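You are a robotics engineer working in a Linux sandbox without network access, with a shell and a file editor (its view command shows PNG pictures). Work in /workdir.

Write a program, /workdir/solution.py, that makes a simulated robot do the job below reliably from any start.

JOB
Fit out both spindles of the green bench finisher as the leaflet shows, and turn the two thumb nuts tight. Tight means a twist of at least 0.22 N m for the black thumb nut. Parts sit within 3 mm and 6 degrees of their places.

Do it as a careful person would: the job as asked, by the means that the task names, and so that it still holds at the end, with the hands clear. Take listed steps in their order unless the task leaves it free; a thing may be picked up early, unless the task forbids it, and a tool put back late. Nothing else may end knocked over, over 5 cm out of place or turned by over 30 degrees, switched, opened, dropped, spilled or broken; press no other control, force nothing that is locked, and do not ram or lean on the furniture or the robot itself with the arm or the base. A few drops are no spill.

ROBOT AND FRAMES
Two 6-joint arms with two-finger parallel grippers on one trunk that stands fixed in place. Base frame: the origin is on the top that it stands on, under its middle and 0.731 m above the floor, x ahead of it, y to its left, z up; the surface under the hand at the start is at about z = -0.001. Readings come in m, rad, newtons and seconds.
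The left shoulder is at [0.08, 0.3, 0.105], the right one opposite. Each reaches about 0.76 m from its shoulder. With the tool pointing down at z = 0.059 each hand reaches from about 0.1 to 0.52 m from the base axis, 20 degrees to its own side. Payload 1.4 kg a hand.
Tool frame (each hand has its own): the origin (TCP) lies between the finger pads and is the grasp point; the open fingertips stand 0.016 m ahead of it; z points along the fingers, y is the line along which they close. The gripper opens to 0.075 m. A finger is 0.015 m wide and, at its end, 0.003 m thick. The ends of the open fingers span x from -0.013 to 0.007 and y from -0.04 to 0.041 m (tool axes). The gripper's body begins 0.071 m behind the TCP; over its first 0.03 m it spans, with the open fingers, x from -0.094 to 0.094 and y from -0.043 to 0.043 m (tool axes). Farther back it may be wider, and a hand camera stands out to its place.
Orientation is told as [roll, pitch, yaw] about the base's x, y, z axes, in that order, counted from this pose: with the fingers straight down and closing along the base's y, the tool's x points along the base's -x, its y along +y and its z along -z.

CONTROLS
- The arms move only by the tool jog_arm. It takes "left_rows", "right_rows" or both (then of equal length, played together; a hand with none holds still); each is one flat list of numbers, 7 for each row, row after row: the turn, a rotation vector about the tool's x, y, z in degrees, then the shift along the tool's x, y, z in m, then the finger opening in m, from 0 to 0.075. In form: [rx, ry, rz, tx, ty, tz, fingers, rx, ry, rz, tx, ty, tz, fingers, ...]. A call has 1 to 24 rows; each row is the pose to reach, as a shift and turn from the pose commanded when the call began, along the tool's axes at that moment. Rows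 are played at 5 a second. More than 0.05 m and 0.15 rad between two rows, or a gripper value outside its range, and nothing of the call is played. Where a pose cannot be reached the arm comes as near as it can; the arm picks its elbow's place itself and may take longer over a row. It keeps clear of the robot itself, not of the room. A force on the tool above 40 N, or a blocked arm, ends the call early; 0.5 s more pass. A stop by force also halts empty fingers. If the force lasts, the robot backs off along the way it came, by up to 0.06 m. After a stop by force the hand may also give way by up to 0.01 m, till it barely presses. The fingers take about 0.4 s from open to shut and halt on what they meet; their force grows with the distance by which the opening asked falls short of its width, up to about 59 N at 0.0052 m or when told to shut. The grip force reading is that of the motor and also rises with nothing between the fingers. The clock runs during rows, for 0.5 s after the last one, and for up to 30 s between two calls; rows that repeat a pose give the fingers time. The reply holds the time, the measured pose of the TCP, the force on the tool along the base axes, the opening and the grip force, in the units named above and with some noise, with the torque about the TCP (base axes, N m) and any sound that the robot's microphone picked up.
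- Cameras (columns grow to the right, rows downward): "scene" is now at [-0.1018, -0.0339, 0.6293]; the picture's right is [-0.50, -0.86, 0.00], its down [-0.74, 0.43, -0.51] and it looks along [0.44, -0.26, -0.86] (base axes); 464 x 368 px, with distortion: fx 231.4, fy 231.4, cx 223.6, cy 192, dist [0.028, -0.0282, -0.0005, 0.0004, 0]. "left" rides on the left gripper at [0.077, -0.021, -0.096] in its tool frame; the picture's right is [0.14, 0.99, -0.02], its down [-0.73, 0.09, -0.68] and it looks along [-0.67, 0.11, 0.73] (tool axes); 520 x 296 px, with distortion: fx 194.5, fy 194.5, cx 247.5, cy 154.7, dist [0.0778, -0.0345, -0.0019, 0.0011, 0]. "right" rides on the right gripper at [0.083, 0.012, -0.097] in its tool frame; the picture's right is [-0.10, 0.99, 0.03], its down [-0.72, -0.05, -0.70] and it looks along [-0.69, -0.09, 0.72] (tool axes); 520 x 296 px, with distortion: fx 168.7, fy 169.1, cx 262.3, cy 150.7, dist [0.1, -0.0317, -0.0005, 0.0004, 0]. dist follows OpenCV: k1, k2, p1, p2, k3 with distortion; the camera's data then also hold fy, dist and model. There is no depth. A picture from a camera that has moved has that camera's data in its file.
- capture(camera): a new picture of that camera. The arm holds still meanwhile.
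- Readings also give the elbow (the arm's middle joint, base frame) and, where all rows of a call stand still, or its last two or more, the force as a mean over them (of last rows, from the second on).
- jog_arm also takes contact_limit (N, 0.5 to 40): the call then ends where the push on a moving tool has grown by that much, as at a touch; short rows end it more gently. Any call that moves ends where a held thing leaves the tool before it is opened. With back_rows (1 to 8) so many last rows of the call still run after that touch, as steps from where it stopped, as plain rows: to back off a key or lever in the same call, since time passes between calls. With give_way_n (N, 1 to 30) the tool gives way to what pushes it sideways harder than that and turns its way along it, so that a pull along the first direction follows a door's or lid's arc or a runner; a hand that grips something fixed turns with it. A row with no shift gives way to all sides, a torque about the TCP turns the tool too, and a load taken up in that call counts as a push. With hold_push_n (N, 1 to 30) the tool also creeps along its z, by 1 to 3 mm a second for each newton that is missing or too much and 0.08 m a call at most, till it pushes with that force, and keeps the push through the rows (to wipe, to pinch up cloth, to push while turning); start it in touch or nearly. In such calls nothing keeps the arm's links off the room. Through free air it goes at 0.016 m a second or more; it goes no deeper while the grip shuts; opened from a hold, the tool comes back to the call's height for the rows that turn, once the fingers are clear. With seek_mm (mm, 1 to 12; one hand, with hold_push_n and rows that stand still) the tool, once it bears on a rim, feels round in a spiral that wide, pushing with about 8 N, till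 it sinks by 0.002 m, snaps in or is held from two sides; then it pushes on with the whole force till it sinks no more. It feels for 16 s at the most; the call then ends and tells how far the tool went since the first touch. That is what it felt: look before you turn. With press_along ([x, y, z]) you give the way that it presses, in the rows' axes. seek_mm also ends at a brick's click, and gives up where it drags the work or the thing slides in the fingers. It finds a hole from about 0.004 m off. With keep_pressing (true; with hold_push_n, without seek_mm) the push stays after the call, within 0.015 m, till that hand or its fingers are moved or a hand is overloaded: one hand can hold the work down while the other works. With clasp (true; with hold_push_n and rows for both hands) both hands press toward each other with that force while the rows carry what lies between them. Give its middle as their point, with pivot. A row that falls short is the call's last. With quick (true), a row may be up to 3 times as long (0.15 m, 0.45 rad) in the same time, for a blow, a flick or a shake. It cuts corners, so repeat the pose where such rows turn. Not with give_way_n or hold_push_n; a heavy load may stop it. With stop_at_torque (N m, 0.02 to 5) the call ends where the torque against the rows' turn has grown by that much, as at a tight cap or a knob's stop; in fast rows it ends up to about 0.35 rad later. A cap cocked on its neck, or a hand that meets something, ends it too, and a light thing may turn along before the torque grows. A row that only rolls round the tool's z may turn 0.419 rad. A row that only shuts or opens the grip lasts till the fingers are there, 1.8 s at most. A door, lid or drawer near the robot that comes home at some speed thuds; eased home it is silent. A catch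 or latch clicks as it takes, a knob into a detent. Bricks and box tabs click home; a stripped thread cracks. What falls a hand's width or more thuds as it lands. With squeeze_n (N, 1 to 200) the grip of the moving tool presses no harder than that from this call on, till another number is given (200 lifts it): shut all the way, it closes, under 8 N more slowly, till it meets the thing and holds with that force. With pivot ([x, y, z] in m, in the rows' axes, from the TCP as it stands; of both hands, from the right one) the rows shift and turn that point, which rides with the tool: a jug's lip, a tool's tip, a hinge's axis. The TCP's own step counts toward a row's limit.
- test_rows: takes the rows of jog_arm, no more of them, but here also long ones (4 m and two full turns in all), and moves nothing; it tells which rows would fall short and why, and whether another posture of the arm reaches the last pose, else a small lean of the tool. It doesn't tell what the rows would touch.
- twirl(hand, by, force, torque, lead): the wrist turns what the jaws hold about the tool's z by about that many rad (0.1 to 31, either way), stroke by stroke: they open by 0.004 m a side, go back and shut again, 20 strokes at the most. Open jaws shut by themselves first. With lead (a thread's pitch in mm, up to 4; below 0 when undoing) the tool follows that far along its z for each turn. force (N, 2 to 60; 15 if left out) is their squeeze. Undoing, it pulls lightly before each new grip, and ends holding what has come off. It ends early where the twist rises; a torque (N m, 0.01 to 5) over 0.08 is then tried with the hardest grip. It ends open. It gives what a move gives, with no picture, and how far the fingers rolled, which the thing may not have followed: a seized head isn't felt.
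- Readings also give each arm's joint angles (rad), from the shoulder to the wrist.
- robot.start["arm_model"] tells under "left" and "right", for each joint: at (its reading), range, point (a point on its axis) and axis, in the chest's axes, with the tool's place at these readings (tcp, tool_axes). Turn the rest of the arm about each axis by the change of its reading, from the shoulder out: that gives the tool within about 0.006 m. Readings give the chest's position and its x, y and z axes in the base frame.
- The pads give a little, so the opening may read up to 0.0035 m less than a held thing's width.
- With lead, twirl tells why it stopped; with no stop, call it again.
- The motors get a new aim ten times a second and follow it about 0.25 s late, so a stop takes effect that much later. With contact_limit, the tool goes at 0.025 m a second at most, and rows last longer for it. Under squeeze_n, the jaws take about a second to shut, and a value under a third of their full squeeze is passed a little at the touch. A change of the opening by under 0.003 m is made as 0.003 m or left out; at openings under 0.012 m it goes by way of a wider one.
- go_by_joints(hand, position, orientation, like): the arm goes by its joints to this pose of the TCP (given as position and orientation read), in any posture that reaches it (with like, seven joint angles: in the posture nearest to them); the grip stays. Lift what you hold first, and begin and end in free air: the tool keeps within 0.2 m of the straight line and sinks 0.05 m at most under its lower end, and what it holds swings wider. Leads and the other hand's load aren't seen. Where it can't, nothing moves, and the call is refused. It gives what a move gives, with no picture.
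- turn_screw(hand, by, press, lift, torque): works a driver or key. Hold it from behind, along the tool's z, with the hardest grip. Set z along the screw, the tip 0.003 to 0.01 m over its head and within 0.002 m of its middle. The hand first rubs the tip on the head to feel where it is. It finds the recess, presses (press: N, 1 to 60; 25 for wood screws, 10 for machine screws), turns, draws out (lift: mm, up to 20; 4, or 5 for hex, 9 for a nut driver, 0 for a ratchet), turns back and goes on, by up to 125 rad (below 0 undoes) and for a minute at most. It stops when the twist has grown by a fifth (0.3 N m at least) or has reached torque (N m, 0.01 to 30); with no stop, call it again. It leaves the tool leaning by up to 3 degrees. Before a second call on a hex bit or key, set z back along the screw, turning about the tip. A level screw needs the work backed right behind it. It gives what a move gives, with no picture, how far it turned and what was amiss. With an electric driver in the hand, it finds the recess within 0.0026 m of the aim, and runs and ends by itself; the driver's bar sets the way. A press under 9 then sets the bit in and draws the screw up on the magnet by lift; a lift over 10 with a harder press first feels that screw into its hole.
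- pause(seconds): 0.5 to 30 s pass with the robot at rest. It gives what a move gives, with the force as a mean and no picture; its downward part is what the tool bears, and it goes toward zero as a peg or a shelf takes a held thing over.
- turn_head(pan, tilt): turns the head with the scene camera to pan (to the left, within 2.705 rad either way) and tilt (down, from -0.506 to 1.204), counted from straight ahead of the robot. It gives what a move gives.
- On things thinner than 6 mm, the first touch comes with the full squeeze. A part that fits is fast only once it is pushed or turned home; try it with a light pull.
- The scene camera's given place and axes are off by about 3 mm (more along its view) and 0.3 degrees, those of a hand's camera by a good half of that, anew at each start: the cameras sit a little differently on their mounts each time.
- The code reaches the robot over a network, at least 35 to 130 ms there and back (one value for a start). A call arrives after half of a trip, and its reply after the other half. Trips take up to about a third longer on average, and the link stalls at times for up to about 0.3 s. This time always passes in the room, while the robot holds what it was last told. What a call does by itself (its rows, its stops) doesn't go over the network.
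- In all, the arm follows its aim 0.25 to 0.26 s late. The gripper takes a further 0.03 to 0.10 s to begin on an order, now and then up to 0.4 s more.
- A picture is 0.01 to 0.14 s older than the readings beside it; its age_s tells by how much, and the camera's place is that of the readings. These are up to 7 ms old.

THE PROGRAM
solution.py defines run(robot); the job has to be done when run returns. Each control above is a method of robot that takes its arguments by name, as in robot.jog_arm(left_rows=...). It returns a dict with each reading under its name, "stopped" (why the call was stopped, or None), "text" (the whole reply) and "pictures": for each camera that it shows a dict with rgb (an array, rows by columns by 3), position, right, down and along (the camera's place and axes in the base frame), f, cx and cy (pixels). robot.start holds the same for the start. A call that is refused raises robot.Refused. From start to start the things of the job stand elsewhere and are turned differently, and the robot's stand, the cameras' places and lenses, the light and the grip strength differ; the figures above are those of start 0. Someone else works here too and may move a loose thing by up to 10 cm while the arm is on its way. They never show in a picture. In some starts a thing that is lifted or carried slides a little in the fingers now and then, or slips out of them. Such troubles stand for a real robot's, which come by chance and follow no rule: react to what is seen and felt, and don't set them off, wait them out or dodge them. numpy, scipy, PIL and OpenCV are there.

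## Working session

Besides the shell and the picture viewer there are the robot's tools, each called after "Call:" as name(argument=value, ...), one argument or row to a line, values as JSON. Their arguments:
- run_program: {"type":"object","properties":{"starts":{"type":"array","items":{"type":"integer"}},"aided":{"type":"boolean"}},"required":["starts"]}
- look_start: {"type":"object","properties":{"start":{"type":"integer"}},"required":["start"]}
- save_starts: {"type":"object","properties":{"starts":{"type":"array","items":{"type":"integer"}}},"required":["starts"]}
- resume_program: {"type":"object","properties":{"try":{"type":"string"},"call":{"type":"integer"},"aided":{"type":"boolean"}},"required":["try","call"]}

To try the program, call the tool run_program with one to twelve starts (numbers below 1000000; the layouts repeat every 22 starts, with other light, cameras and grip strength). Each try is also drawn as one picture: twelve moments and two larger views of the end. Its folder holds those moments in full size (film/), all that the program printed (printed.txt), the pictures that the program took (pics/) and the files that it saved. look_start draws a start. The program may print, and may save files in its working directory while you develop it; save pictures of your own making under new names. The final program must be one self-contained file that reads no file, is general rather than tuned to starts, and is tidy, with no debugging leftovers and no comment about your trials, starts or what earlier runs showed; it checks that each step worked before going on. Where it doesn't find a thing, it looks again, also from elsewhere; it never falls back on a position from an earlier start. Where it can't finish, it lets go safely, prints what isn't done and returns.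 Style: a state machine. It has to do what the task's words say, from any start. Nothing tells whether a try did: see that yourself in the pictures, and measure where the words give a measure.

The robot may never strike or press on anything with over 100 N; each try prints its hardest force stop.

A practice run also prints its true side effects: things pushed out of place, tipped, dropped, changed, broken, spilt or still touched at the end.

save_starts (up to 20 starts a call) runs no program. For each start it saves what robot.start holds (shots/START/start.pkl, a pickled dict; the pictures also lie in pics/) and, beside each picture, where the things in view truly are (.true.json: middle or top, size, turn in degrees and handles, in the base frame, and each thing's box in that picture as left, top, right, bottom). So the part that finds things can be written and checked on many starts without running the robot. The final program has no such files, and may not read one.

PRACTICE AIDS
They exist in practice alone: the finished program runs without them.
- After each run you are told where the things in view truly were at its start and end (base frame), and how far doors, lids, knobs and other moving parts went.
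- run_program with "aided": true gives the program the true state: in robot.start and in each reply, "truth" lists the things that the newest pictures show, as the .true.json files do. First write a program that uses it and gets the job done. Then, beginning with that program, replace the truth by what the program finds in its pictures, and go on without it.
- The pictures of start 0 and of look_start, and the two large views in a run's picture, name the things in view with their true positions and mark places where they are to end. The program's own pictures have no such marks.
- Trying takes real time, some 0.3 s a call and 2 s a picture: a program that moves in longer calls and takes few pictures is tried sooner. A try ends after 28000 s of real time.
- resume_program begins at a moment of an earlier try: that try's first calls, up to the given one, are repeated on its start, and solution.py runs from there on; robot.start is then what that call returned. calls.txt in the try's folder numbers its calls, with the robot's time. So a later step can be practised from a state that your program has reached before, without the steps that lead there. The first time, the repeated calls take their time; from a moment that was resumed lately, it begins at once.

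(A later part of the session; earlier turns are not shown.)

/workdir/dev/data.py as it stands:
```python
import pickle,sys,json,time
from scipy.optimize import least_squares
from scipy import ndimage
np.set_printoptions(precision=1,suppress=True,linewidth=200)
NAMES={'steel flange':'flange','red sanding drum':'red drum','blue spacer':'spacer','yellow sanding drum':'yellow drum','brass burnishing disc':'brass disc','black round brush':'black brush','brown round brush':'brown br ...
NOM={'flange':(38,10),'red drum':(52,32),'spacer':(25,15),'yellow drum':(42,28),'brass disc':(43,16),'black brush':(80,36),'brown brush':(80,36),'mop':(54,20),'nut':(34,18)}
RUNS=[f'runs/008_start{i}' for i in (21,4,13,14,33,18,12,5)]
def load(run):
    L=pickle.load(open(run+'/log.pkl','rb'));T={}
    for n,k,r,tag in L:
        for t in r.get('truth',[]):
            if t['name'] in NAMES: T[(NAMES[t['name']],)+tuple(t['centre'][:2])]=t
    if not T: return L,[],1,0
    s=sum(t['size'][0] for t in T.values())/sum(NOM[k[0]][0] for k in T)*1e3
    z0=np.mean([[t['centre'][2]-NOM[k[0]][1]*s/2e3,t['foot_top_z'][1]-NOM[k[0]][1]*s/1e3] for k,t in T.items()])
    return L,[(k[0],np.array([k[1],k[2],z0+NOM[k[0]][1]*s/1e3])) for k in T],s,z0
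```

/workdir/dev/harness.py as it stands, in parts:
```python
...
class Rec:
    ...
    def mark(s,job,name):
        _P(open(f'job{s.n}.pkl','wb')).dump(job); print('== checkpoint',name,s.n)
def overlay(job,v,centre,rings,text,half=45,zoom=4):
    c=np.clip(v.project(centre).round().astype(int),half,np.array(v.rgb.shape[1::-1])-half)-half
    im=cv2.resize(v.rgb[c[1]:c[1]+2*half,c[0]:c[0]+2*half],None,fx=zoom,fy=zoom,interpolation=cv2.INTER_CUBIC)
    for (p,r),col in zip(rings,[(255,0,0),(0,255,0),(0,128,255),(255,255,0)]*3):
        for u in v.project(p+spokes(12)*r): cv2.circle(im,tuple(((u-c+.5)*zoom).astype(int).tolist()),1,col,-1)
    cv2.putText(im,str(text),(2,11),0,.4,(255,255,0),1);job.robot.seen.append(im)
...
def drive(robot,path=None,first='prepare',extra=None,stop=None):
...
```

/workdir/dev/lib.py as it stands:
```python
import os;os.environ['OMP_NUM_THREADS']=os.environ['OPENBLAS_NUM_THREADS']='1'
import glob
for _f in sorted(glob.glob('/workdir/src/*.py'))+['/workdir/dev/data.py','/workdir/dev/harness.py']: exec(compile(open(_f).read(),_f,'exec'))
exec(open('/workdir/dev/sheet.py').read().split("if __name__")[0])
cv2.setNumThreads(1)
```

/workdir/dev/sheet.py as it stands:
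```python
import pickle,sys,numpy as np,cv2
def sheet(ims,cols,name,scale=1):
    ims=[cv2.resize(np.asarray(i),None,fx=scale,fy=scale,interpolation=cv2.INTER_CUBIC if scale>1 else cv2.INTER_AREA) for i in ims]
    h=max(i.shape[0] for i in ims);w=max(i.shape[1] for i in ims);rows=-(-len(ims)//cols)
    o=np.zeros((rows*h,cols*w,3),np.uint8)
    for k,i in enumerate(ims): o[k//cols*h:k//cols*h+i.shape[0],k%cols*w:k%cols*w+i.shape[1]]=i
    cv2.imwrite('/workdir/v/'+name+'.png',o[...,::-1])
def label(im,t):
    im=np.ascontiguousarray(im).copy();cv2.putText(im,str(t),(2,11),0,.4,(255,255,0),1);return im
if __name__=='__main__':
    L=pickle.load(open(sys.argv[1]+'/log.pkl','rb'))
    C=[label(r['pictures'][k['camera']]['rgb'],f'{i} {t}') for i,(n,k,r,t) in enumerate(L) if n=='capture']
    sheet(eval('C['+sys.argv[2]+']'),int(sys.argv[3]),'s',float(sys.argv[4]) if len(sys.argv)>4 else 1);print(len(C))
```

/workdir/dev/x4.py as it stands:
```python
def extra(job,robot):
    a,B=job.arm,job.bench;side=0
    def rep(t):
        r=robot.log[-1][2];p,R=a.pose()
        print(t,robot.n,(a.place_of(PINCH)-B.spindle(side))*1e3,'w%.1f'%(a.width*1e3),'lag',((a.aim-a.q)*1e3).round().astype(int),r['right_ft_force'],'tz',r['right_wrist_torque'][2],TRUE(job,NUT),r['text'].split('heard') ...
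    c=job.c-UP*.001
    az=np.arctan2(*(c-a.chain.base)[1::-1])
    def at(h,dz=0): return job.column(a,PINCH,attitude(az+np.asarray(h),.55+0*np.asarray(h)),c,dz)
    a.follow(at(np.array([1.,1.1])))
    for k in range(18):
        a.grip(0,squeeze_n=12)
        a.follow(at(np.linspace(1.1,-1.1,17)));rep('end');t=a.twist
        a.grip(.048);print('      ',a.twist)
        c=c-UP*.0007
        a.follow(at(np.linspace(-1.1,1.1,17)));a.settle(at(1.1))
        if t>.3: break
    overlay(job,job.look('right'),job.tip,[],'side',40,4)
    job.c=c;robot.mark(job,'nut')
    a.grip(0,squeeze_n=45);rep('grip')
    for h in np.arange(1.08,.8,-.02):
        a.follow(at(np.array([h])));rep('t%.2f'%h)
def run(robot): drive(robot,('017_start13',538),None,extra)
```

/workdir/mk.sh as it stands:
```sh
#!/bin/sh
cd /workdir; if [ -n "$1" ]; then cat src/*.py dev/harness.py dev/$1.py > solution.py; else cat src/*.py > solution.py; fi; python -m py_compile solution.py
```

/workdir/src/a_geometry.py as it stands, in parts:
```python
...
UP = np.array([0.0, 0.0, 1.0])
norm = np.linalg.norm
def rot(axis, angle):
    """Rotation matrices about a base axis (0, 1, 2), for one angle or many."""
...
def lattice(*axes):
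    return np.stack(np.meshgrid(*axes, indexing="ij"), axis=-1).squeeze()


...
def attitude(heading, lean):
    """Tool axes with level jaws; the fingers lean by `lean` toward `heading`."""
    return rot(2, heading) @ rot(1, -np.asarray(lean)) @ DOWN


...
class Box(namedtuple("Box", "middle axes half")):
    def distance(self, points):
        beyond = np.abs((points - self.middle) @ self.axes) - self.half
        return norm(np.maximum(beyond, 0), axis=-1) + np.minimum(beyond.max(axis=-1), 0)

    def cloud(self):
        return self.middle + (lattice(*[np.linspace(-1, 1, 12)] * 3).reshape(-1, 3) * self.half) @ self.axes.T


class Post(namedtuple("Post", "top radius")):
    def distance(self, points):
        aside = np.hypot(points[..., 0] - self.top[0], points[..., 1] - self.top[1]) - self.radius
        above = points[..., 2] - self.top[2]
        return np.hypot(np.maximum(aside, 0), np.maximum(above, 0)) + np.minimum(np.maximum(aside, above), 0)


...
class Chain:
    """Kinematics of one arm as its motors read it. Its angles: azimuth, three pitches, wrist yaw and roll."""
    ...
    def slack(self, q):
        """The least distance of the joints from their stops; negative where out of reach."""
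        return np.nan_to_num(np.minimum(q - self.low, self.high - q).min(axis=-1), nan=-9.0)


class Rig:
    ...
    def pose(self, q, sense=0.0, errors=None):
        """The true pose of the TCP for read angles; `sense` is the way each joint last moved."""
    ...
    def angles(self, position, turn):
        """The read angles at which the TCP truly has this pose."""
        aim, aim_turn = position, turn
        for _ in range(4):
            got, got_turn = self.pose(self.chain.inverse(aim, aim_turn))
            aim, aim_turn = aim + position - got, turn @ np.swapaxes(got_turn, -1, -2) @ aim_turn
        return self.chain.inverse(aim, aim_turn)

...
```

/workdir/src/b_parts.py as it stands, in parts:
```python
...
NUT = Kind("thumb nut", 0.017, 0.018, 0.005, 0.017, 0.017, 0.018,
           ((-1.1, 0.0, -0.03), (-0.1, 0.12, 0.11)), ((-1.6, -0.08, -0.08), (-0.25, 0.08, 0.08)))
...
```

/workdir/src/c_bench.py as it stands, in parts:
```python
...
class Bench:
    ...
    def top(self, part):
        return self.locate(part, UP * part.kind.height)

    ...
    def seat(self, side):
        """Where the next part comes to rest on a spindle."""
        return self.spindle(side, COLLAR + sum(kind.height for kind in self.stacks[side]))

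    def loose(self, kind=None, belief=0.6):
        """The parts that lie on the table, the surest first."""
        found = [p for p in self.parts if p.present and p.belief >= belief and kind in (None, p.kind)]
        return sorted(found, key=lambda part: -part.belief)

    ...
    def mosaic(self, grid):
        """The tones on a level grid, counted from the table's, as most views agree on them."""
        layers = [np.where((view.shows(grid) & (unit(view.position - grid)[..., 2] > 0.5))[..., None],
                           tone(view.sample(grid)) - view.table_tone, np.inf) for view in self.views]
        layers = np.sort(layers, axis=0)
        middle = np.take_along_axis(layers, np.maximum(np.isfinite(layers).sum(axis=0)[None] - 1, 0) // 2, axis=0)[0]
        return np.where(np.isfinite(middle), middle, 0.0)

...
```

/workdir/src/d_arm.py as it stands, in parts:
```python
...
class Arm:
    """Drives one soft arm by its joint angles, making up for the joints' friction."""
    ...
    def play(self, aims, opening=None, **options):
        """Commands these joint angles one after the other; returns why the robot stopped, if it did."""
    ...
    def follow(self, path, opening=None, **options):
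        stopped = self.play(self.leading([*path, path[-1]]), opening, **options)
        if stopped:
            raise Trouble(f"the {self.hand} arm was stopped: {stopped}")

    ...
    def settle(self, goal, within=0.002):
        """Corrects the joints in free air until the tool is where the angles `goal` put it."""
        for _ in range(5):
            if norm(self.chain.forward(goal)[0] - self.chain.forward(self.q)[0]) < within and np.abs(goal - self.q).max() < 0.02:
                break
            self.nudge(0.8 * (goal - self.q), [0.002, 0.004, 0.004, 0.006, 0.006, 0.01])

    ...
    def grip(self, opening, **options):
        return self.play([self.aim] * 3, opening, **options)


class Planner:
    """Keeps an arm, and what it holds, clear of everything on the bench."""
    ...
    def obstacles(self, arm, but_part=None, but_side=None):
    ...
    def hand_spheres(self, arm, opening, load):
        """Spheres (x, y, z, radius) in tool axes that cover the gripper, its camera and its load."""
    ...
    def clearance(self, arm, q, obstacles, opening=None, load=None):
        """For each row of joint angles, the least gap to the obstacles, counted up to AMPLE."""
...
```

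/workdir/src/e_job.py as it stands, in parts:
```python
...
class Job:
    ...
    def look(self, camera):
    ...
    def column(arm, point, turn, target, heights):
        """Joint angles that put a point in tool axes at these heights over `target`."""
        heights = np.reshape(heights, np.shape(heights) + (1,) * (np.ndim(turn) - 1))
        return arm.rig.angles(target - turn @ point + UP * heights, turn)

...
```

```bash
cd /workdir && head -32 runs/018_start13/printed.txt
```

```text
end 541 [ 1.7  0.7 -7.4] w34.8 lag [  4  17 -28  41  17  28] [-2.8, -3.4, 0.8] tz 0.15 ([387, -230, 203], 0, 150.0) 
       0.06
end 546 [ 2.4  0.2 -5.3] w34.4 lag [  7  19 -19  39  19  29] [-3.7, -4.4, 0.7] tz 0.1 ([387, -230, 202], 0, 25.0) 
       0.05
end 551 [ 2.5  0.1 -6.9] w34.8 lag [  5  20 -25  43  15  29] [-3.5, -2.4, -0.1] tz 0.11 ([387, -230, 202], 0, -100.0) 
       0.07
end 556 [ 1.9  0.5 -8. ] w35.2 lag [  6  20 -26  43  20  37] [-2.5, -3.5, 0.5] tz 0.12 ([387, -230, 201], 0, 135.0) 
       0.03
end 565 [ 2.3  0.4 -9.2] w35.6 lag [  6  18 -26  43  19  28] [-2.9, -3.3, 0.5] tz 0.12 ([387, -230, 200], 0, 10.0) 
       0.07
end 570 [ 2.3  0.4 -8.2] w35.2 lag [  6  16 -17  35  18  25] [-2.8, -2.7, 0.0] tz 0.14 ([387, -230, 200], 0, -116.0) 
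       0.11
end 575 [ 1.5  1.3 -9.3] w34.4 lag [  7  19 -20  37  26  31] [-3.1, -3.9, 0.1] tz 0.14 ([387, -230, 199], 0, 117.0) 
       0.02
end 584 [ 1.1  2.3 -9.8] w34.4 lag [  2  20 -22  37  22  27] [-3.3, -2.4, -0.2] tz 0.15 ([387, -230, 199], 0, -7.0) 
       0.06
end 593 [  0.8   2.5 -10.2] w34.4 lag [  3  20 -18  35  26  32] [-4.2, -2.4, 0.1] tz 0.1 ([387, -230, 198], 0, -128.0) 
       0.05
end 598 [ 2.1  1.  -9.6] w35.2 lag [  4  22 -19  41  19  40] [-2.5, -3.6, -0.3] tz 0.11 ([387, -230, 198], 0, 107.0) 
       0.05
end 603 [ 1.4  1.2 -9.9] w35.2 lag [  5  25 -19  39  24  36] [-3.4, -3.1, -0.3] tz 0.12 ([387, -230, 197], 0, -16.0) 
       0.02
end 608 [  1.9  -0.  -12.4] w38.0 lag [  8  21 -22  38  20  25] [-4.1, -3.4, -0.2] tz 0.07 ([387, -230, 197], 0, -16.0) 
       0.06
end 617 [  1.3   0.9 -13.8] w38.4 lag [  8  15 -16  31  27  25] [-4.8, -3.8, -0.3] tz 0.11 ([387, -230, 197], 0, -17.0) 
       0.01
end 623 [  1.6   0.4 -13.7] w38.0 lag [  5  16 -16  31  17  19] [-4.7, -3.8, -1.0] tz 0.07 ([387, -230, 197], 0, -17.0) 
       0.03
end 631 [  1.    0.9 -14.4] w38.4 lag [  4  22 -23  37  18  20] [-5.6, -3.4, -0.2] tz 0.08 ([387, -230, 197], 0, -17.0) 
       0.07
end 636 [  1.7   0.  -15.8] w38.4 lag [  7  19 -21  36  20  20] [-4.4, -3.6, 0.0] tz 0.08 ([387, -230, 197], 0, -17.0) 
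       0.07
```

View /workdir/runs/017_start13/seen.png

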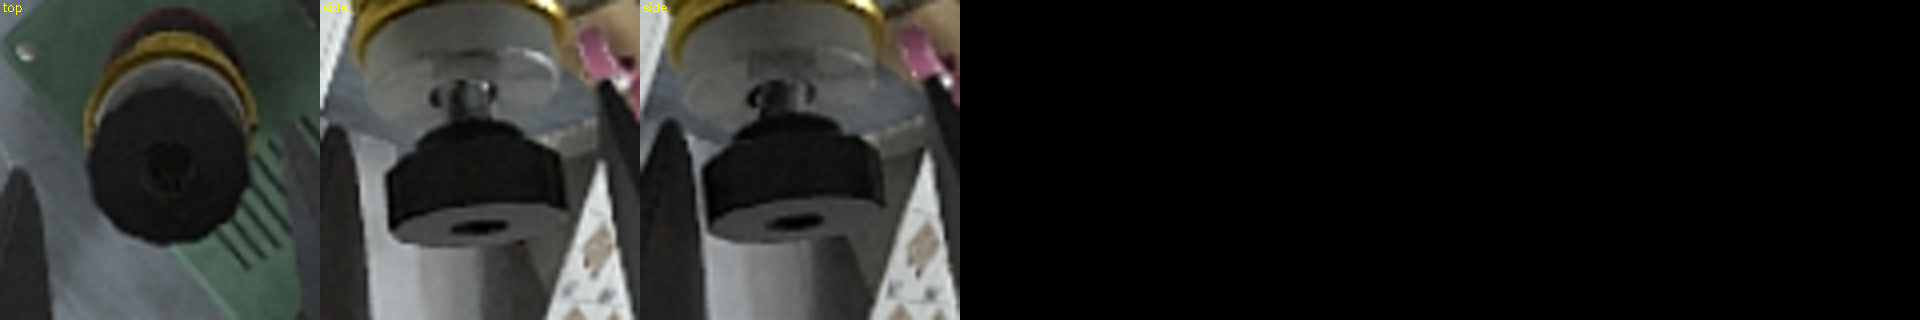

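```bash
cd /workdir && python - <<'E'
s=open('dev/x4.py').read()
a=s.index("    c=job.c-UP");
s=s[:a]+'''    c=B.seat(side)+UP*.012;P=np.array([.004,0,.012])
    az=np.arctan2(*(c-a.chain.base)[1::-1])
    def at(h,dz=0): return job.column(a,P,attitude(az+np.asarray(h),.55+0*np.asarray(h)),c,dz)
    a.follow(at(np.array([1.,1.1])));a.settle(at(1.1))
    for k in range(6):
        a.grip(0,squeeze_n=12)
        a.follow(at(np.linspace(1.1,-1.1,17)));rep('end');t=a.twist
        a.grip(.048)
        a.follow(at(np.linspace(-1.1,1.1 if t<.25 else .3,17)));a.settle(at(1.1 if t<.25 else .3))
        if t>=.25: break
    overlay(job,job.look('right'),job.tip,[],'side',40,4)
    job.c=c;robot.mark(job,'nut')
    a.follow(at(np.array([.25,.2,.15,.1])));rep('free')
    a.grip(0,squeeze_n=55);rep('grip')
    d=(at(.0)-at(.1))/.1;aim=a.aim
    for h in np.r_[.02:.15:.02,.18,.22,.26,.3,.4]:
        a.play([aim+d*h]*3);rep('t%.2f'%h)
def run(robot): drive(robot,('018_start13',654),None,extra)
'''
open('dev/x4.py','w').write(s)
E
./mk.sh x4
```

```text
(no output)
```

Call:
resume_program(
  try="018_start13",
  call=654,
  aided=true,
)

```text
start 13: the program ran to its end; ended at 1280 s after 46 calls; force stops 0; side effects: fn nut0 is still touched; picture: runs/019_start13/film.png
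truly, at the start (base frame, m): steel flange middle [0.231, -0.089, -0.003], turned -75.0 degrees; red sanding drum middle [0.277, -0.244, 0.009], turned 131.0 degrees; yellow sanding drum middle [0.127, -0.004, 0.007], turned 142.0 degrees; blue spacer middle [0.25, -0.035, 0.0], turned -59.0 degrees; brass burnishing disc middle [0.375, -0.034, 0.0], turned 179.0 degrees; steel flange middle [0.246, -0.461, -0.003], turned -171.0 degrees; steel flange middle [0.24, -0.172, -0.003], turned -138.0 degrees; black round brush middle [0.16, -0.389, 0.011], turned 180.0 degrees; white felt mop middle [0.131, -0.073, 0.002], turned 71.0 degrees; blue spacer middle [0.429, -0.084, 0.0], turned 21.0 degrees; brown round brush middle [0.344, -0.559, 0.011], turned -101.0 degrees; steel flange middle [0.173, -0.599, -0.003], turned 23.0 degrees; black thumb nut middle [0.286, -0.377, 0.001], turned -143.0 degrees; black thumb nut middle [0.429, -0.525, 0.001], turned -51.0 degrees; pink heel cup middle [0.462, 0.292, 0.019], turned 0.0 degrees; pink buckle strap middle [0.468, 0.205, 0.024], turned 0.0 degrees
truly, at the end (base frame, m): steel flange middle [0.387, -0.382, 0.181], turned 132.0 degrees; red sanding drum middle [0.387, -0.23, 0.08], turned -140.0 degrees; blue spacer middle [0.388, -0.23, 0.15], turned 177.0 degrees; yellow sanding drum middle [0.387, -0.23, 0.127], turned -13.0 degrees; blue spacer middle [0.387, -0.23, 0.105], turned 100.0 degrees; brass burnishing disc middle [0.388, -0.23, 0.166], turned 50.0 degrees; steel flange middle [0.387, -0.23, 0.18], turned -7.0 degrees; black round brush middle [0.387, -0.382, 0.082], turned -14.0 degrees; white felt mop middle [0.387, -0.381, 0.112], turned -5.0 degrees; blue spacer middle [0.387, -0.382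, 0.13], turned 102.0 degrees; brown round brush middle [0.387, -0.382, 0.157], turned -93.0 degrees; black thumb nut middle [0.387, -0.23, 0.195], turned 135.0 degrees; black thumb nut middle [0.429, -0.525, 0.001], turned -51.0 degrees; right black outsole middle [0.308, 0.295, 0.011], turned 0.0 degrees; finisher leaflet middle [0.62, -0.306, 0.129], turned -90.0 degrees; pink heel cup middle [0.462, 0.292, 0.019], turned 0.0 degrees
end 662 [ 5.  -2.5 -4.4] w35.2 lag [  3  15 -22  34  18  27] [-4.5, -4.5, 1.0] tz 0.13 ([387, -230, 197], 0, -142.0) 
end 667 [ 5.8 -3.9 -3.1] w34.8 lag [  6  21 -26  43  17  33] [-2.6, -2.5, -0.3] tz 0.11 ([387, -230, 196], 0, 91.0) 
end 672 [ 5.8 -3.6 -3.4] w34.4 lag [  5  16 -21  36  16  27] [-3.6, -3.5, 0.6] tz 0.14 ([387, -230, 195], 0, -35.0) 
end 677 [ 5.9 -3.6 -3.7] w34.8 lag [  5  10 -14  29  15  23] [-4.2, -3.3, 0.0] tz 0.07 ([387, -230, 195], 0, -159.0) 
end 682 [ 6.6 -4.8 -3.5] w35.2 lag [  8  15 -20  39  15  40] [-4.0, -4.3, -0.1] tz 0.32 ([387, -230, 195], 0, 154.0) 
== checkpoint nut 686
free 687 [ 5.1  2.  -2.5] w48.0 lag [  5 -22  16 -22  20  14] [5.2, -0.6, 3.6] tz 0.08 ([387, -230, 195], 0, 154.0) 
grip 688 [ 5.3  1.5 -2.5] w33.6 lag [  5 -22  16 -21  16  11] [4.9, 0.1, 4.6] tz 0.14 ([387, -230, 195], 0, 154.0) 
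t0.02 689 [ 5.3  1.5 -2.5] w33.6 lag [  8 -21  15 -20  27  29] [5.4, -0.5, 4.5] tz 0.37 ([387, -230, 195], 0, 153.0) 
t0.04 690 [ 5.3  1.5 -2.5] w33.6 lag [  8 -22  17 -22  29  34] [4.4, -1.8, 4.8] tz 0.46 ([387, -230, 195], 0, 153.0) 
t0.06 691 [ 5.3  1.4 -2.5] w33.6 lag [ 10 -23  18 -23  34  43] [5.0, -1.9, 4.7] tz 0.47 ([387, -230, 195], 0, 152.0) 
t0.08 692 [ 5.3  1.3 -2.6] w33.6 lag [ 10 -21  15 -21  34  41] [6.2, -2.2, 3.6] tz 0.5 ([387, -230, 195], 0, 151.0) 
t0.10 693 [ 5.4  1.3 -2.5] w33.6 lag [  9 -22  18 -22  32  40] [5.5, -1.8, 3.7] tz 0.53 ([387, -230, 195], 0, 149.0) 
t0.12 694 [ 5.4  1.2 -2.5] w33.6 lag [  8 -22  17 -22  31  40] [5.6, -2.9, 3.7] tz 0.54 ([387, -230, 195], 0, 148.0) 
t0.14 695 [ 5.4  1.2 -2.5] w33.6 lag [  9 -22  17 -22  33  43] [3.8, -3.2, 3.7] tz 0.54 ([387, -230, 195], 0, 147.0) 
t0.18 696 [ 5.5  1.  -2.4] w33.6 lag [ 11 -23  18 -23  41  56] [5.9, -1.8, 4.3] tz 0.63 ([387, -230, 195], 0, 146.0) 
t0.22 697 [ 5.4  1.  -2.4] w33.6 lag [  9 -23  18 -25  38  54] [4.3, -2.9, 2.7] tz 0.67 ([387, -230, 195], 0, 143.0) 
t0.26 698 [ 5.4  0.6 -2.3] w33.6 lag [ 11 -24  20 -28  41  61] [4.2, -3.5, 1.9] tz 0.76 ([387, -230, 195], 0, 142.0) 
t0.30 699 [ 5.3  0.4 -2.3] w33.6 lag [ 11 -20  14 -23  45  74] [4.7, -1.4, 4.5] tz 0.77 ([387, -230, 195], 0, 140.0) 
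t0.40 700 [ 5.9  0.3 -2. ] w33.6 lag [ 10 -24  16 -28  48  86] [4.3, -3.2, 3.1] tz 0.97 ([387, -230, 195], 0, 135.0)
```

```bash
cd /workdir
cat > dev/t11.py <<'E'
exec(open('dev/lib.py').read())
def truth(s):
    D={}
    for f in glob.glob(f'shots/{s}/pics/*.true.json'):
        T=json.load(open(f));T=T if isinstance(T,list) else T.get('things',T)
        for t in T: D[t['name'],tuple(t['centre'])]=t
    return list(D.values())
if __name__=='__main__':
  for s in [k+j for k in range(22) for j in (0,22) if k+j<40 and (j==0 or k in(4,8))]:
    st=pickle.load(open(f'shots/{s}/start.pkl','rb'));R,Lf=Chain(st,'right').base,Chain(st,'left').base
    T=truth(s);o=[]
    for t in T:
        c=np.array(t['centre']);d=norm((c-R)[:2])
        if t['name'] in NAMES and (d>.53 or d<.12): o.append('%s(%.3f,%.3f) %.3f/%.2f'%(NAMES[t['name']],c[0],c[1],d,norm((c-Lf)[:2])))
    lf=[(t['centre'][:2],t['size'][0],t['yaw']) for t in T if 'leaflet' in t['name']]
    print(s,sum(t['name'] in NAMES for t in T),lf,'; '.join(o))
  print(R*1e3)
E
python dev/t11.py
```

```text
0 15 [] flange(0.452,0.060) 0.532/0.46; mop(0.508,-0.001) 0.539/0.54
1 14 [] flange(0.543,0.044) 0.593/0.55; mop(0.396,0.122) 0.539/0.38; nut(0.149,-0.287) 0.090/0.59
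2 14 [] spacer(0.463,0.099) 0.567/0.45
3 15 [] flange(0.542,-0.074) 0.532/0.61; flange(0.511,-0.613) 0.549/1.02
4 11 [] spacer(0.593,-0.027) 0.599/0.63; brass disc(0.523,-0.032) 0.535/0.57
26 15 [] spacer(0.593,-0.027) 0.599/0.63; brass disc(0.523,-0.032) 0.535/0.57; spacer(0.630,-0.576) 0.633/1.04
5 14 [] brass disc(0.162,-0.302) 0.102/0.61
6 15 [] spacer(0.514,0.081) 0.593/0.50; brass disc(0.146,-0.316) 0.087/0.62
7 15 [] yellow drum(0.439,0.074) 0.533/0.44
8 13 [] red drum(0.164,-0.286) 0.105/0.60; flange(0.564,0.150) 0.676/0.53
30 14 [] red drum(0.164,-0.286) 0.105/0.60; flange(0.564,0.150) 0.676/0.53
9 15 [] mop(0.613,-0.611) 0.634/1.07; flange(0.562,-0.042) 0.564/0.61
10 14 [] brass disc(0.147,-0.359) 0.105/0.66; nut(0.634,-0.549) 0.626/1.02
11 14 [] spacer(0.584,-0.031) 0.589/0.62; brass disc(0.176,-0.323) 0.118/0.63; flange(0.509,0.008) 0.544/0.54
12 15 [] flange(0.557,0.162) 0.678/0.52; brass disc(0.431,0.165) 0.595/0.39; flange(0.587,0.086) 0.653/0.57
13 14 [] 
14 15 [] red drum(0.532,0.022) 0.571/0.55; spacer(0.135,-0.235) 0.099/0.54; nut(0.582,-0.519) 0.566/0.97
15 14 [] yellow drum(0.609,0.191) 0.736/0.56; nut(0.144,-0.233) 0.107/0.54
16 15 [] brass disc(0.166,-0.305) 0.106/0.61
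17 14 [] spacer(0.591,-0.053) 0.586/0.64; nut(0.562,-0.632) 0.602/1.06
18 15 [] spacer(0.561,-0.690) 0.635/1.11; nut(0.142,-0.236) 0.104/0.54
19 14 [] spacer(0.525,0.045) 0.579/0.53; flange(0.606,0.010) 0.628/0.62; flange(0.568,-0.487) 0.541/0.94
20 15 [] mop(0.496,0.008) 0.534/0.52
21 14 [] flange(0.525,-0.029) 0.538/0.57; red drum(0.167,-0.320) 0.109/0.63; nut(0.610,-0.578) 0.616/1.04
[  60.  -299.9  104.9]
```

```bash
cd /workdir && cat dev/t7.py; cat dev/t5.py
```

```text
exec(open('dev/lib.py').read())
class Rb: pass
for run in RUNS:
    L,T,s,z0=load(run);B=pickle.load(open(f'dev/bench{run[-2:]}.pkl','rb'));rb=Rb();rb.start=L[0][2]
    arms={h:Arm(rb,h) for h in('right','left')};a=arms['right'];a.rig=B.rigs['right'];P=Planner(B,arms);arms['left'].q=np.array([.5,0,1.9,1.2,0,0]);t0=time.time();o=[]
    for part in B.loose():
        k=part.kind;top=B.top(part);obs=P.obstacles(a,part);res=[]
        for leans,tilts in(([-.42 if k.radius<.03 else -.55],[0]),(np.arange(-.3,.71,.1),[0]),(np.arange(-.3,.71,.2),[-.3,-.15,.15,.3])):
            C=lattice(np.arange(0,6.28,.2),leans,tilts).reshape(-1,3);R=rot(2,C[:,0])@rot(0,C[:,2])@attitude(0,C[:,1])
            p=top-UP*(k.wall*s-.005)-R@[-.002,0,.012];q=a.rig.angles(p+UP*np.array([0,.03,.07])[:,None,None],R);ok=(a.chain.slack(q)>.05).all(0)&(q[0,:,2]>.25)
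            if not ok.any(): res.append('none');continue
            c=P.clearance(a,q[:,ok].reshape(-1,6),obs,2*k.grip*s+.012).reshape(3,-1).min(0);res.append(f'{c.max()*1e3:.0f}@{C[ok][c.argmax()]}')
            if c.max()>.005: break
        if len(res)>1: o.append(f'   {k.name} {top[:2]*1e3} '+' '.join(res))
    print(run[-7:],round(time.time()-t0,1));print('\n'.join(o))
exec(open('dev/lib.py').read())
FIN=pickle.load(open('dev/fin.pkl','rb'))
for run in RUNS[int(sys.argv[1])::2]:
    t0=time.time();L,T,s,z0=load(run);rigs={'right':Rig(L[0][2],'right'),'scene':Mast()};B=Bench(rigs);nh=0
    for i,(n,k,r,tag) in enumerate(L):
        if n!='capture' or i==[j for j,l in enumerate(L) if l[0]=='capture'][0]: continue
        cam=k['camera'];v=View(cam,r['pictures'][cam]);v.state=rigs[cam].state(v,np.zeros(6))
        if cam=='right':
            v.state[1]=np.tanh((L[i-1][2]['_cmd']-v.state[0])/.006);p,R=rigs[cam].chain.forward(v.state[0]);nh+=1
            for c in gripper_clouds(.075): v.cover(p+c@R.T)
            if nh==1: continue
        B.place(v)
        if cam=='scene' and not B.finisher: B.views.append(v);B.find_finisher();f0=B.finisher.pose.copy(),B.scale
        B.absorb(v,.07 if 0<nh<5 or nh in(10,12) else .012)
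    B.find_finisher();B.find_surroundings();B.review();B.find_surroundings()
    print(run[-7:],'t',round(time.time()-t0),'scale',round(s,3),round(f0[1],3),round(B.scale,3),'z0',round(z0*1e3,1),round(B.table*1e3,1),'fin',(B.finisher.pose-[*FIN[run][0][:2],FIN[run][1]])*1e3,(f0[0]-B.finisher.pose)*1e3,len(B.finisher.sightings)//2,'leaf',B.leaflet.half[1].round(3))
    used=[];E=[]
    for k,p in T:
        m=[q for q in B.loose(belief=0) if norm(q.pose[:2]-p[:2])<.012];used+=m[:1]
        if not m or k not in m[0].kind.name or m[0].belief<1.5: print('   ',k,p*1e3,[(q.kind.name,round(q.belief,2),q.misses) for q in m])
        if m: E.append((m[0].pose[:2]-p[:2])*1e3)
    print('    err',np.mean(E,0),np.std(E,0),'false',[(q.kind.name,(q.pose[:2]*1e3).round().tolist(),round(float(q.belief),2)) for q in B.loose(belief=.25) if q not in used])
    pickle.dump(B,open(f'dev/bench{run[-2:]}.pkl','wb'))
```

```bash
cd /workdir && python - <<'E'
exec(open('dev/lib.py').read())
ims=[]
for s in (26,9,10,21,17,18):
    im=cv2.imread(glob.glob(f'shots/{s}/pics/*scene.png')[0])[20:200,130:370];im=cv2.resize(im,None,fx=2.2,fy=2.2,interpolation=cv2.INTER_CUBIC);cv2.putText(im,str(s),(3,14),0,.5,(0,255,255));ims.append(im)
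cv2.imwrite('v/s.png',np.vstack([np.hstack(ims[:3]),np.hstack(ims[3:])]))
E
```

```text
(no output)
```

View /workdir/v/s.png

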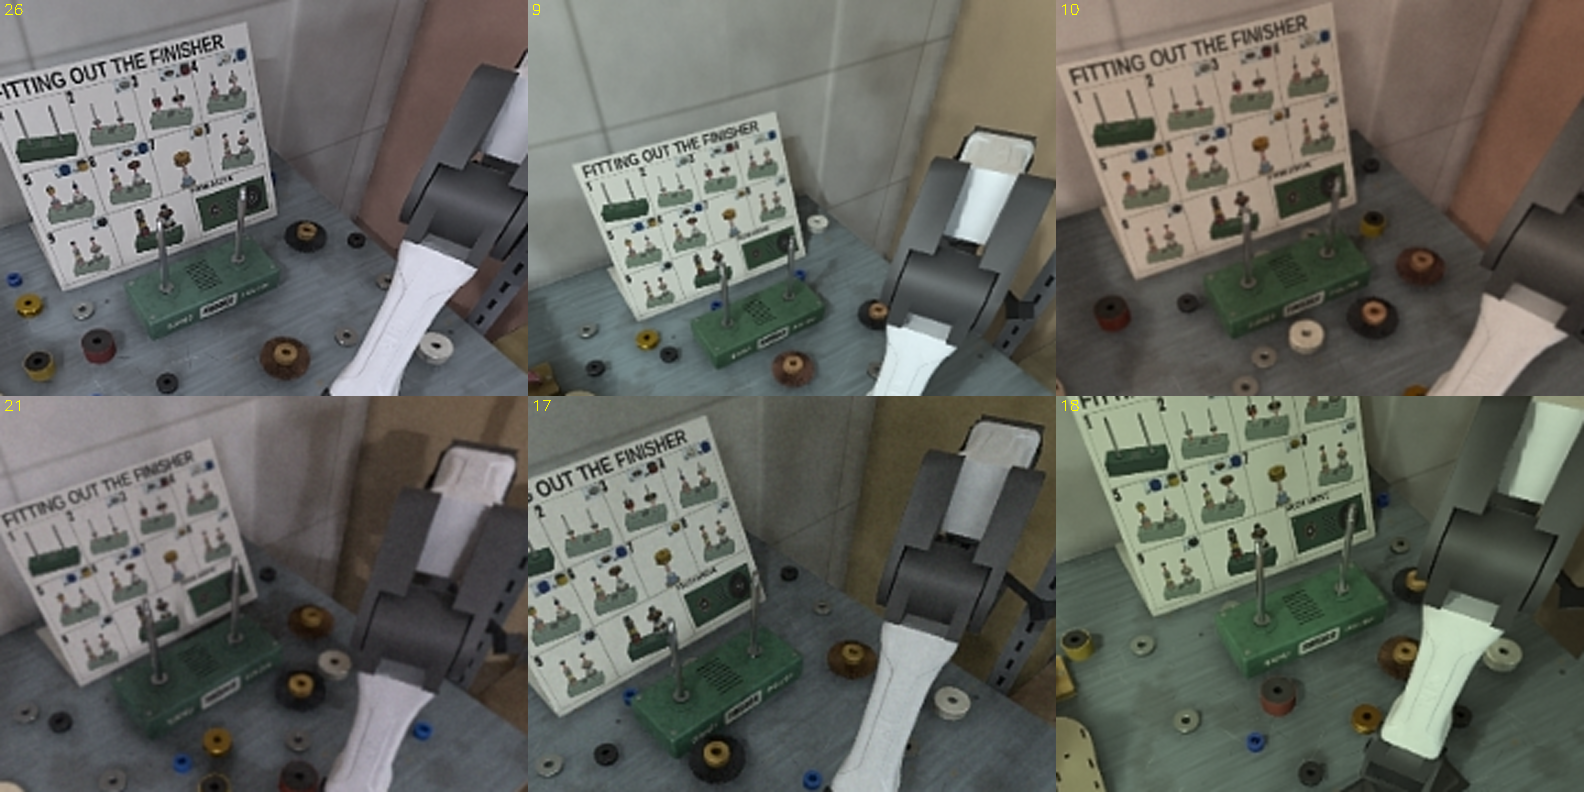

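```bash
cd /workdir && cat > dev/t12.py <<'E'
exec(open('dev/lib.py').read())
class Rb: pass
def plot(B,P,a,q,opening,part,size=.25,px=1600):
    c=B.top(part)[:2]-[.06,-.02];n=int(size*px);out=[]
    S=P.hand_spheres(a,opening,None);p,R=a.rig.pose(q);H=p+S[:,:3]@R.T
    g=lattice(c[0]+size/2-np.arange(n)/px,c[1]+size/2-np.arange(n)/px,[B.table+.004]);m=B.mosaic(g)
    im=np.clip(110*np.exp(m@np.linalg.inv(np.array([[1/3,1,.5],[1/3,-1,.5],[1/3,0,-1]]))),0,255).astype(np.uint8).copy()
    f=lambda p:(int((c[1]+size/2-p[1])*px),int((c[0]+size/2-p[0])*px))
    for u in B.leaflet.cloud(): cv2.circle(im,f(u),1,(0,0,255),-1)
    for u,r in zip(H,S[:,3]): cv2.circle(im,f(u),max(1,int(r*px)),(255,0,0) if min(o.distance(u) for o in P.obstacles(a,part))<r+.002 else (0,255,0),1)
    return im
ims=[]
for run in RUNS:
    L,T,s,z0=load(run);B=pickle.load(open(f'dev/bench{run[-2:]}.pkl','rb'));rb=Rb();rb.start=L[0][2]
    arms={h:Arm(rb,h) for h in('right','left')};a=arms['right'];a.rig=B.rigs['right'];P=Planner(B,arms);arms['left'].q=np.array([.5,0,1.9,1.2,0,0])
    for part in B.loose():
        k=part.kind;top=B.top(part);obs=P.obstacles(a,part)
        if top[0]<.45 or top[1]>-.1: continue
        for tilts in([0],[-.2,-.1,.1,.2],[-.4,-.3,.3,.4]):
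            C=lattice(np.arange(0,6.28,.06),np.arange(-.3,.91,.05),tilts).reshape(-1,3);R=rot(2,C[:,0])@rot(0,C[:,2])@attitude(0,C[:,1])
            p=top-UP*(k.wall*s-.007)-R@[.003,0,.012];q=a.rig.angles(p+UP*np.array([0,.02])[:,None,None],R);ok=(a.chain.slack(q)>.05).all(0)&(q[0,:,2]>.15)
            if not ok.any(): print('none');continue
            op=2*k.grip*s+.010;c=P.clearance(a,q[:,ok].reshape(-1,6),obs,op).reshape(2,-1).min(0);qq=q[0,ok][c.argmax()]
            d=[P.clearance(a,qq[None],[o],op)[0] for o in obs]
            print(run[-2:],k.name,top[:2]*1e3,f'{c.max()*1e3:.0f}',C[ok][c.argmax()]*100,'table %.0f'%(P.clearance(a,qq[None],[],op)[0]*1e3-8),[(int(i),type(obs[i]).__name__,round(d[i]*1e3)) for i in np.argsort(d)[:2]])
            if tilts==[0]: ims.append(plot(B,P,a,qq,op,part));cv2.putText(ims[-1],run[-2:],(3,14),0,.5,(255,255,0))
ims+=[ims[0]*0]*(-len(ims)%4)
cv2.imwrite('v/s.png',np.vstack([np.hstack(ims[i:i+4]) for i in range(0,len(ims),4)])[...,::-1])
E
python dev/t12.py
```

```text
Traceback (most recent call last):
  File "/workdir/dev/t12.py", line 16, in <module>
    for part in B.loose():
                ~~~~~~~^^
  File "/workdir/src/c_bench.py", line 76, in loose
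    found = [p for p in self.parts if p.present and p.belief >= belief and kind in (None, p.kind)]
                                                    ^^^^^^^^
  File "/workdir/src/c_bench.py", line 46, in belief
    return self.votes[self.kind] * 0.5 ** self.misses
                      ^^^^^^^^^
  File "/workdir/src/c_bench.py", line 42, in kind
    return max(KINDS, key=self.votes.get)
TypeError: '>' not supported between instances of 'NoneType' and 'float'
```

View /workdir/v/s.png

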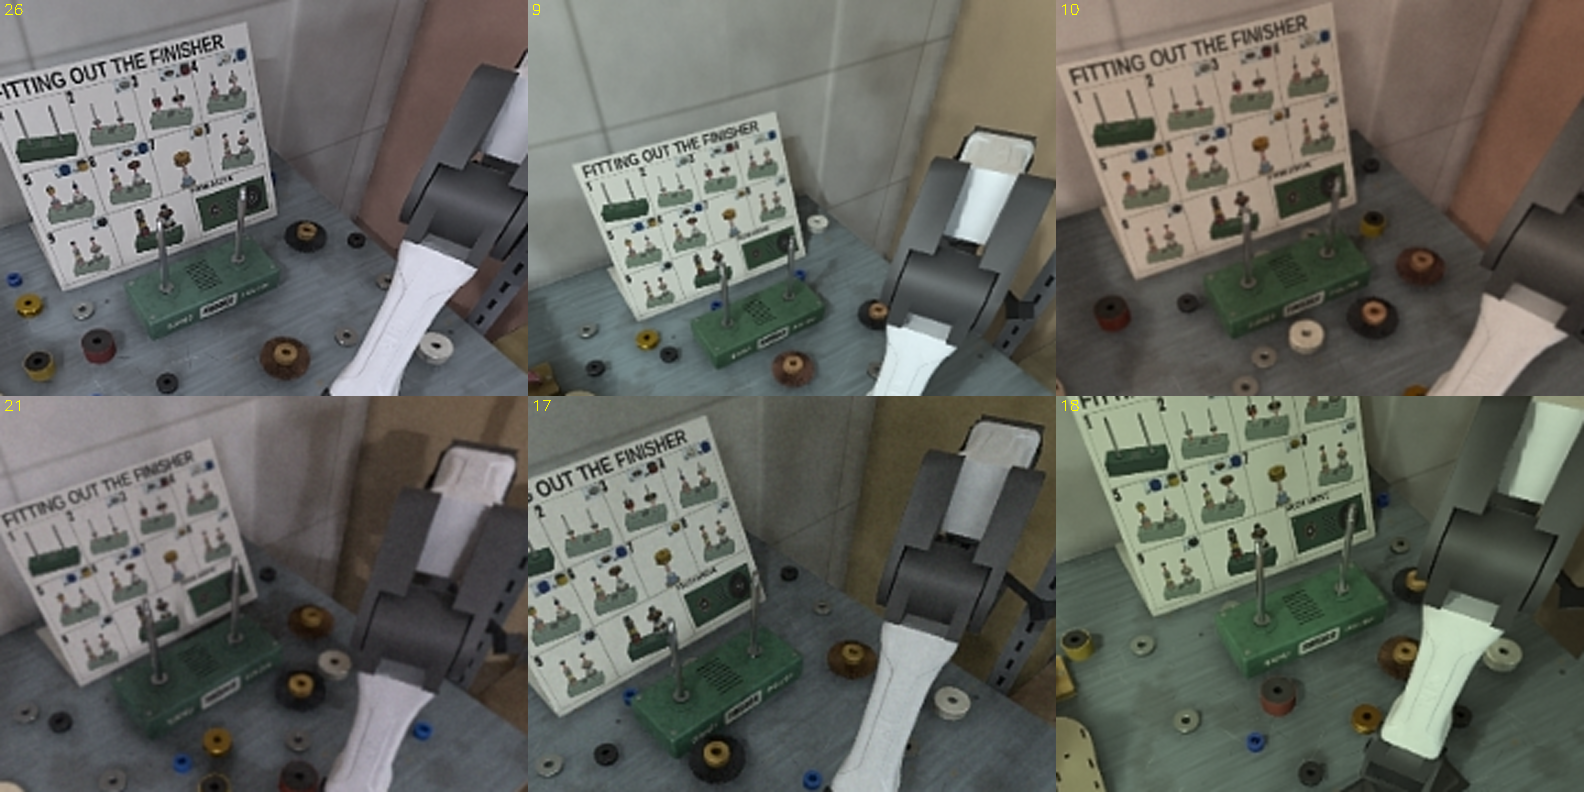

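```bash
cd /workdir && cat > dev/x1.py <<'E'
def run(robot): drive(robot,None,'prepare',lambda job,r:print(len(job.bench.loose()),round(job.bench.scale,3),[round(float(p.belief),1) for p in job.bench.loose()][-3:]),lambda job:len(job.bench.views)>3)
E
./mk.sh x1
```

```text
(no output)
```

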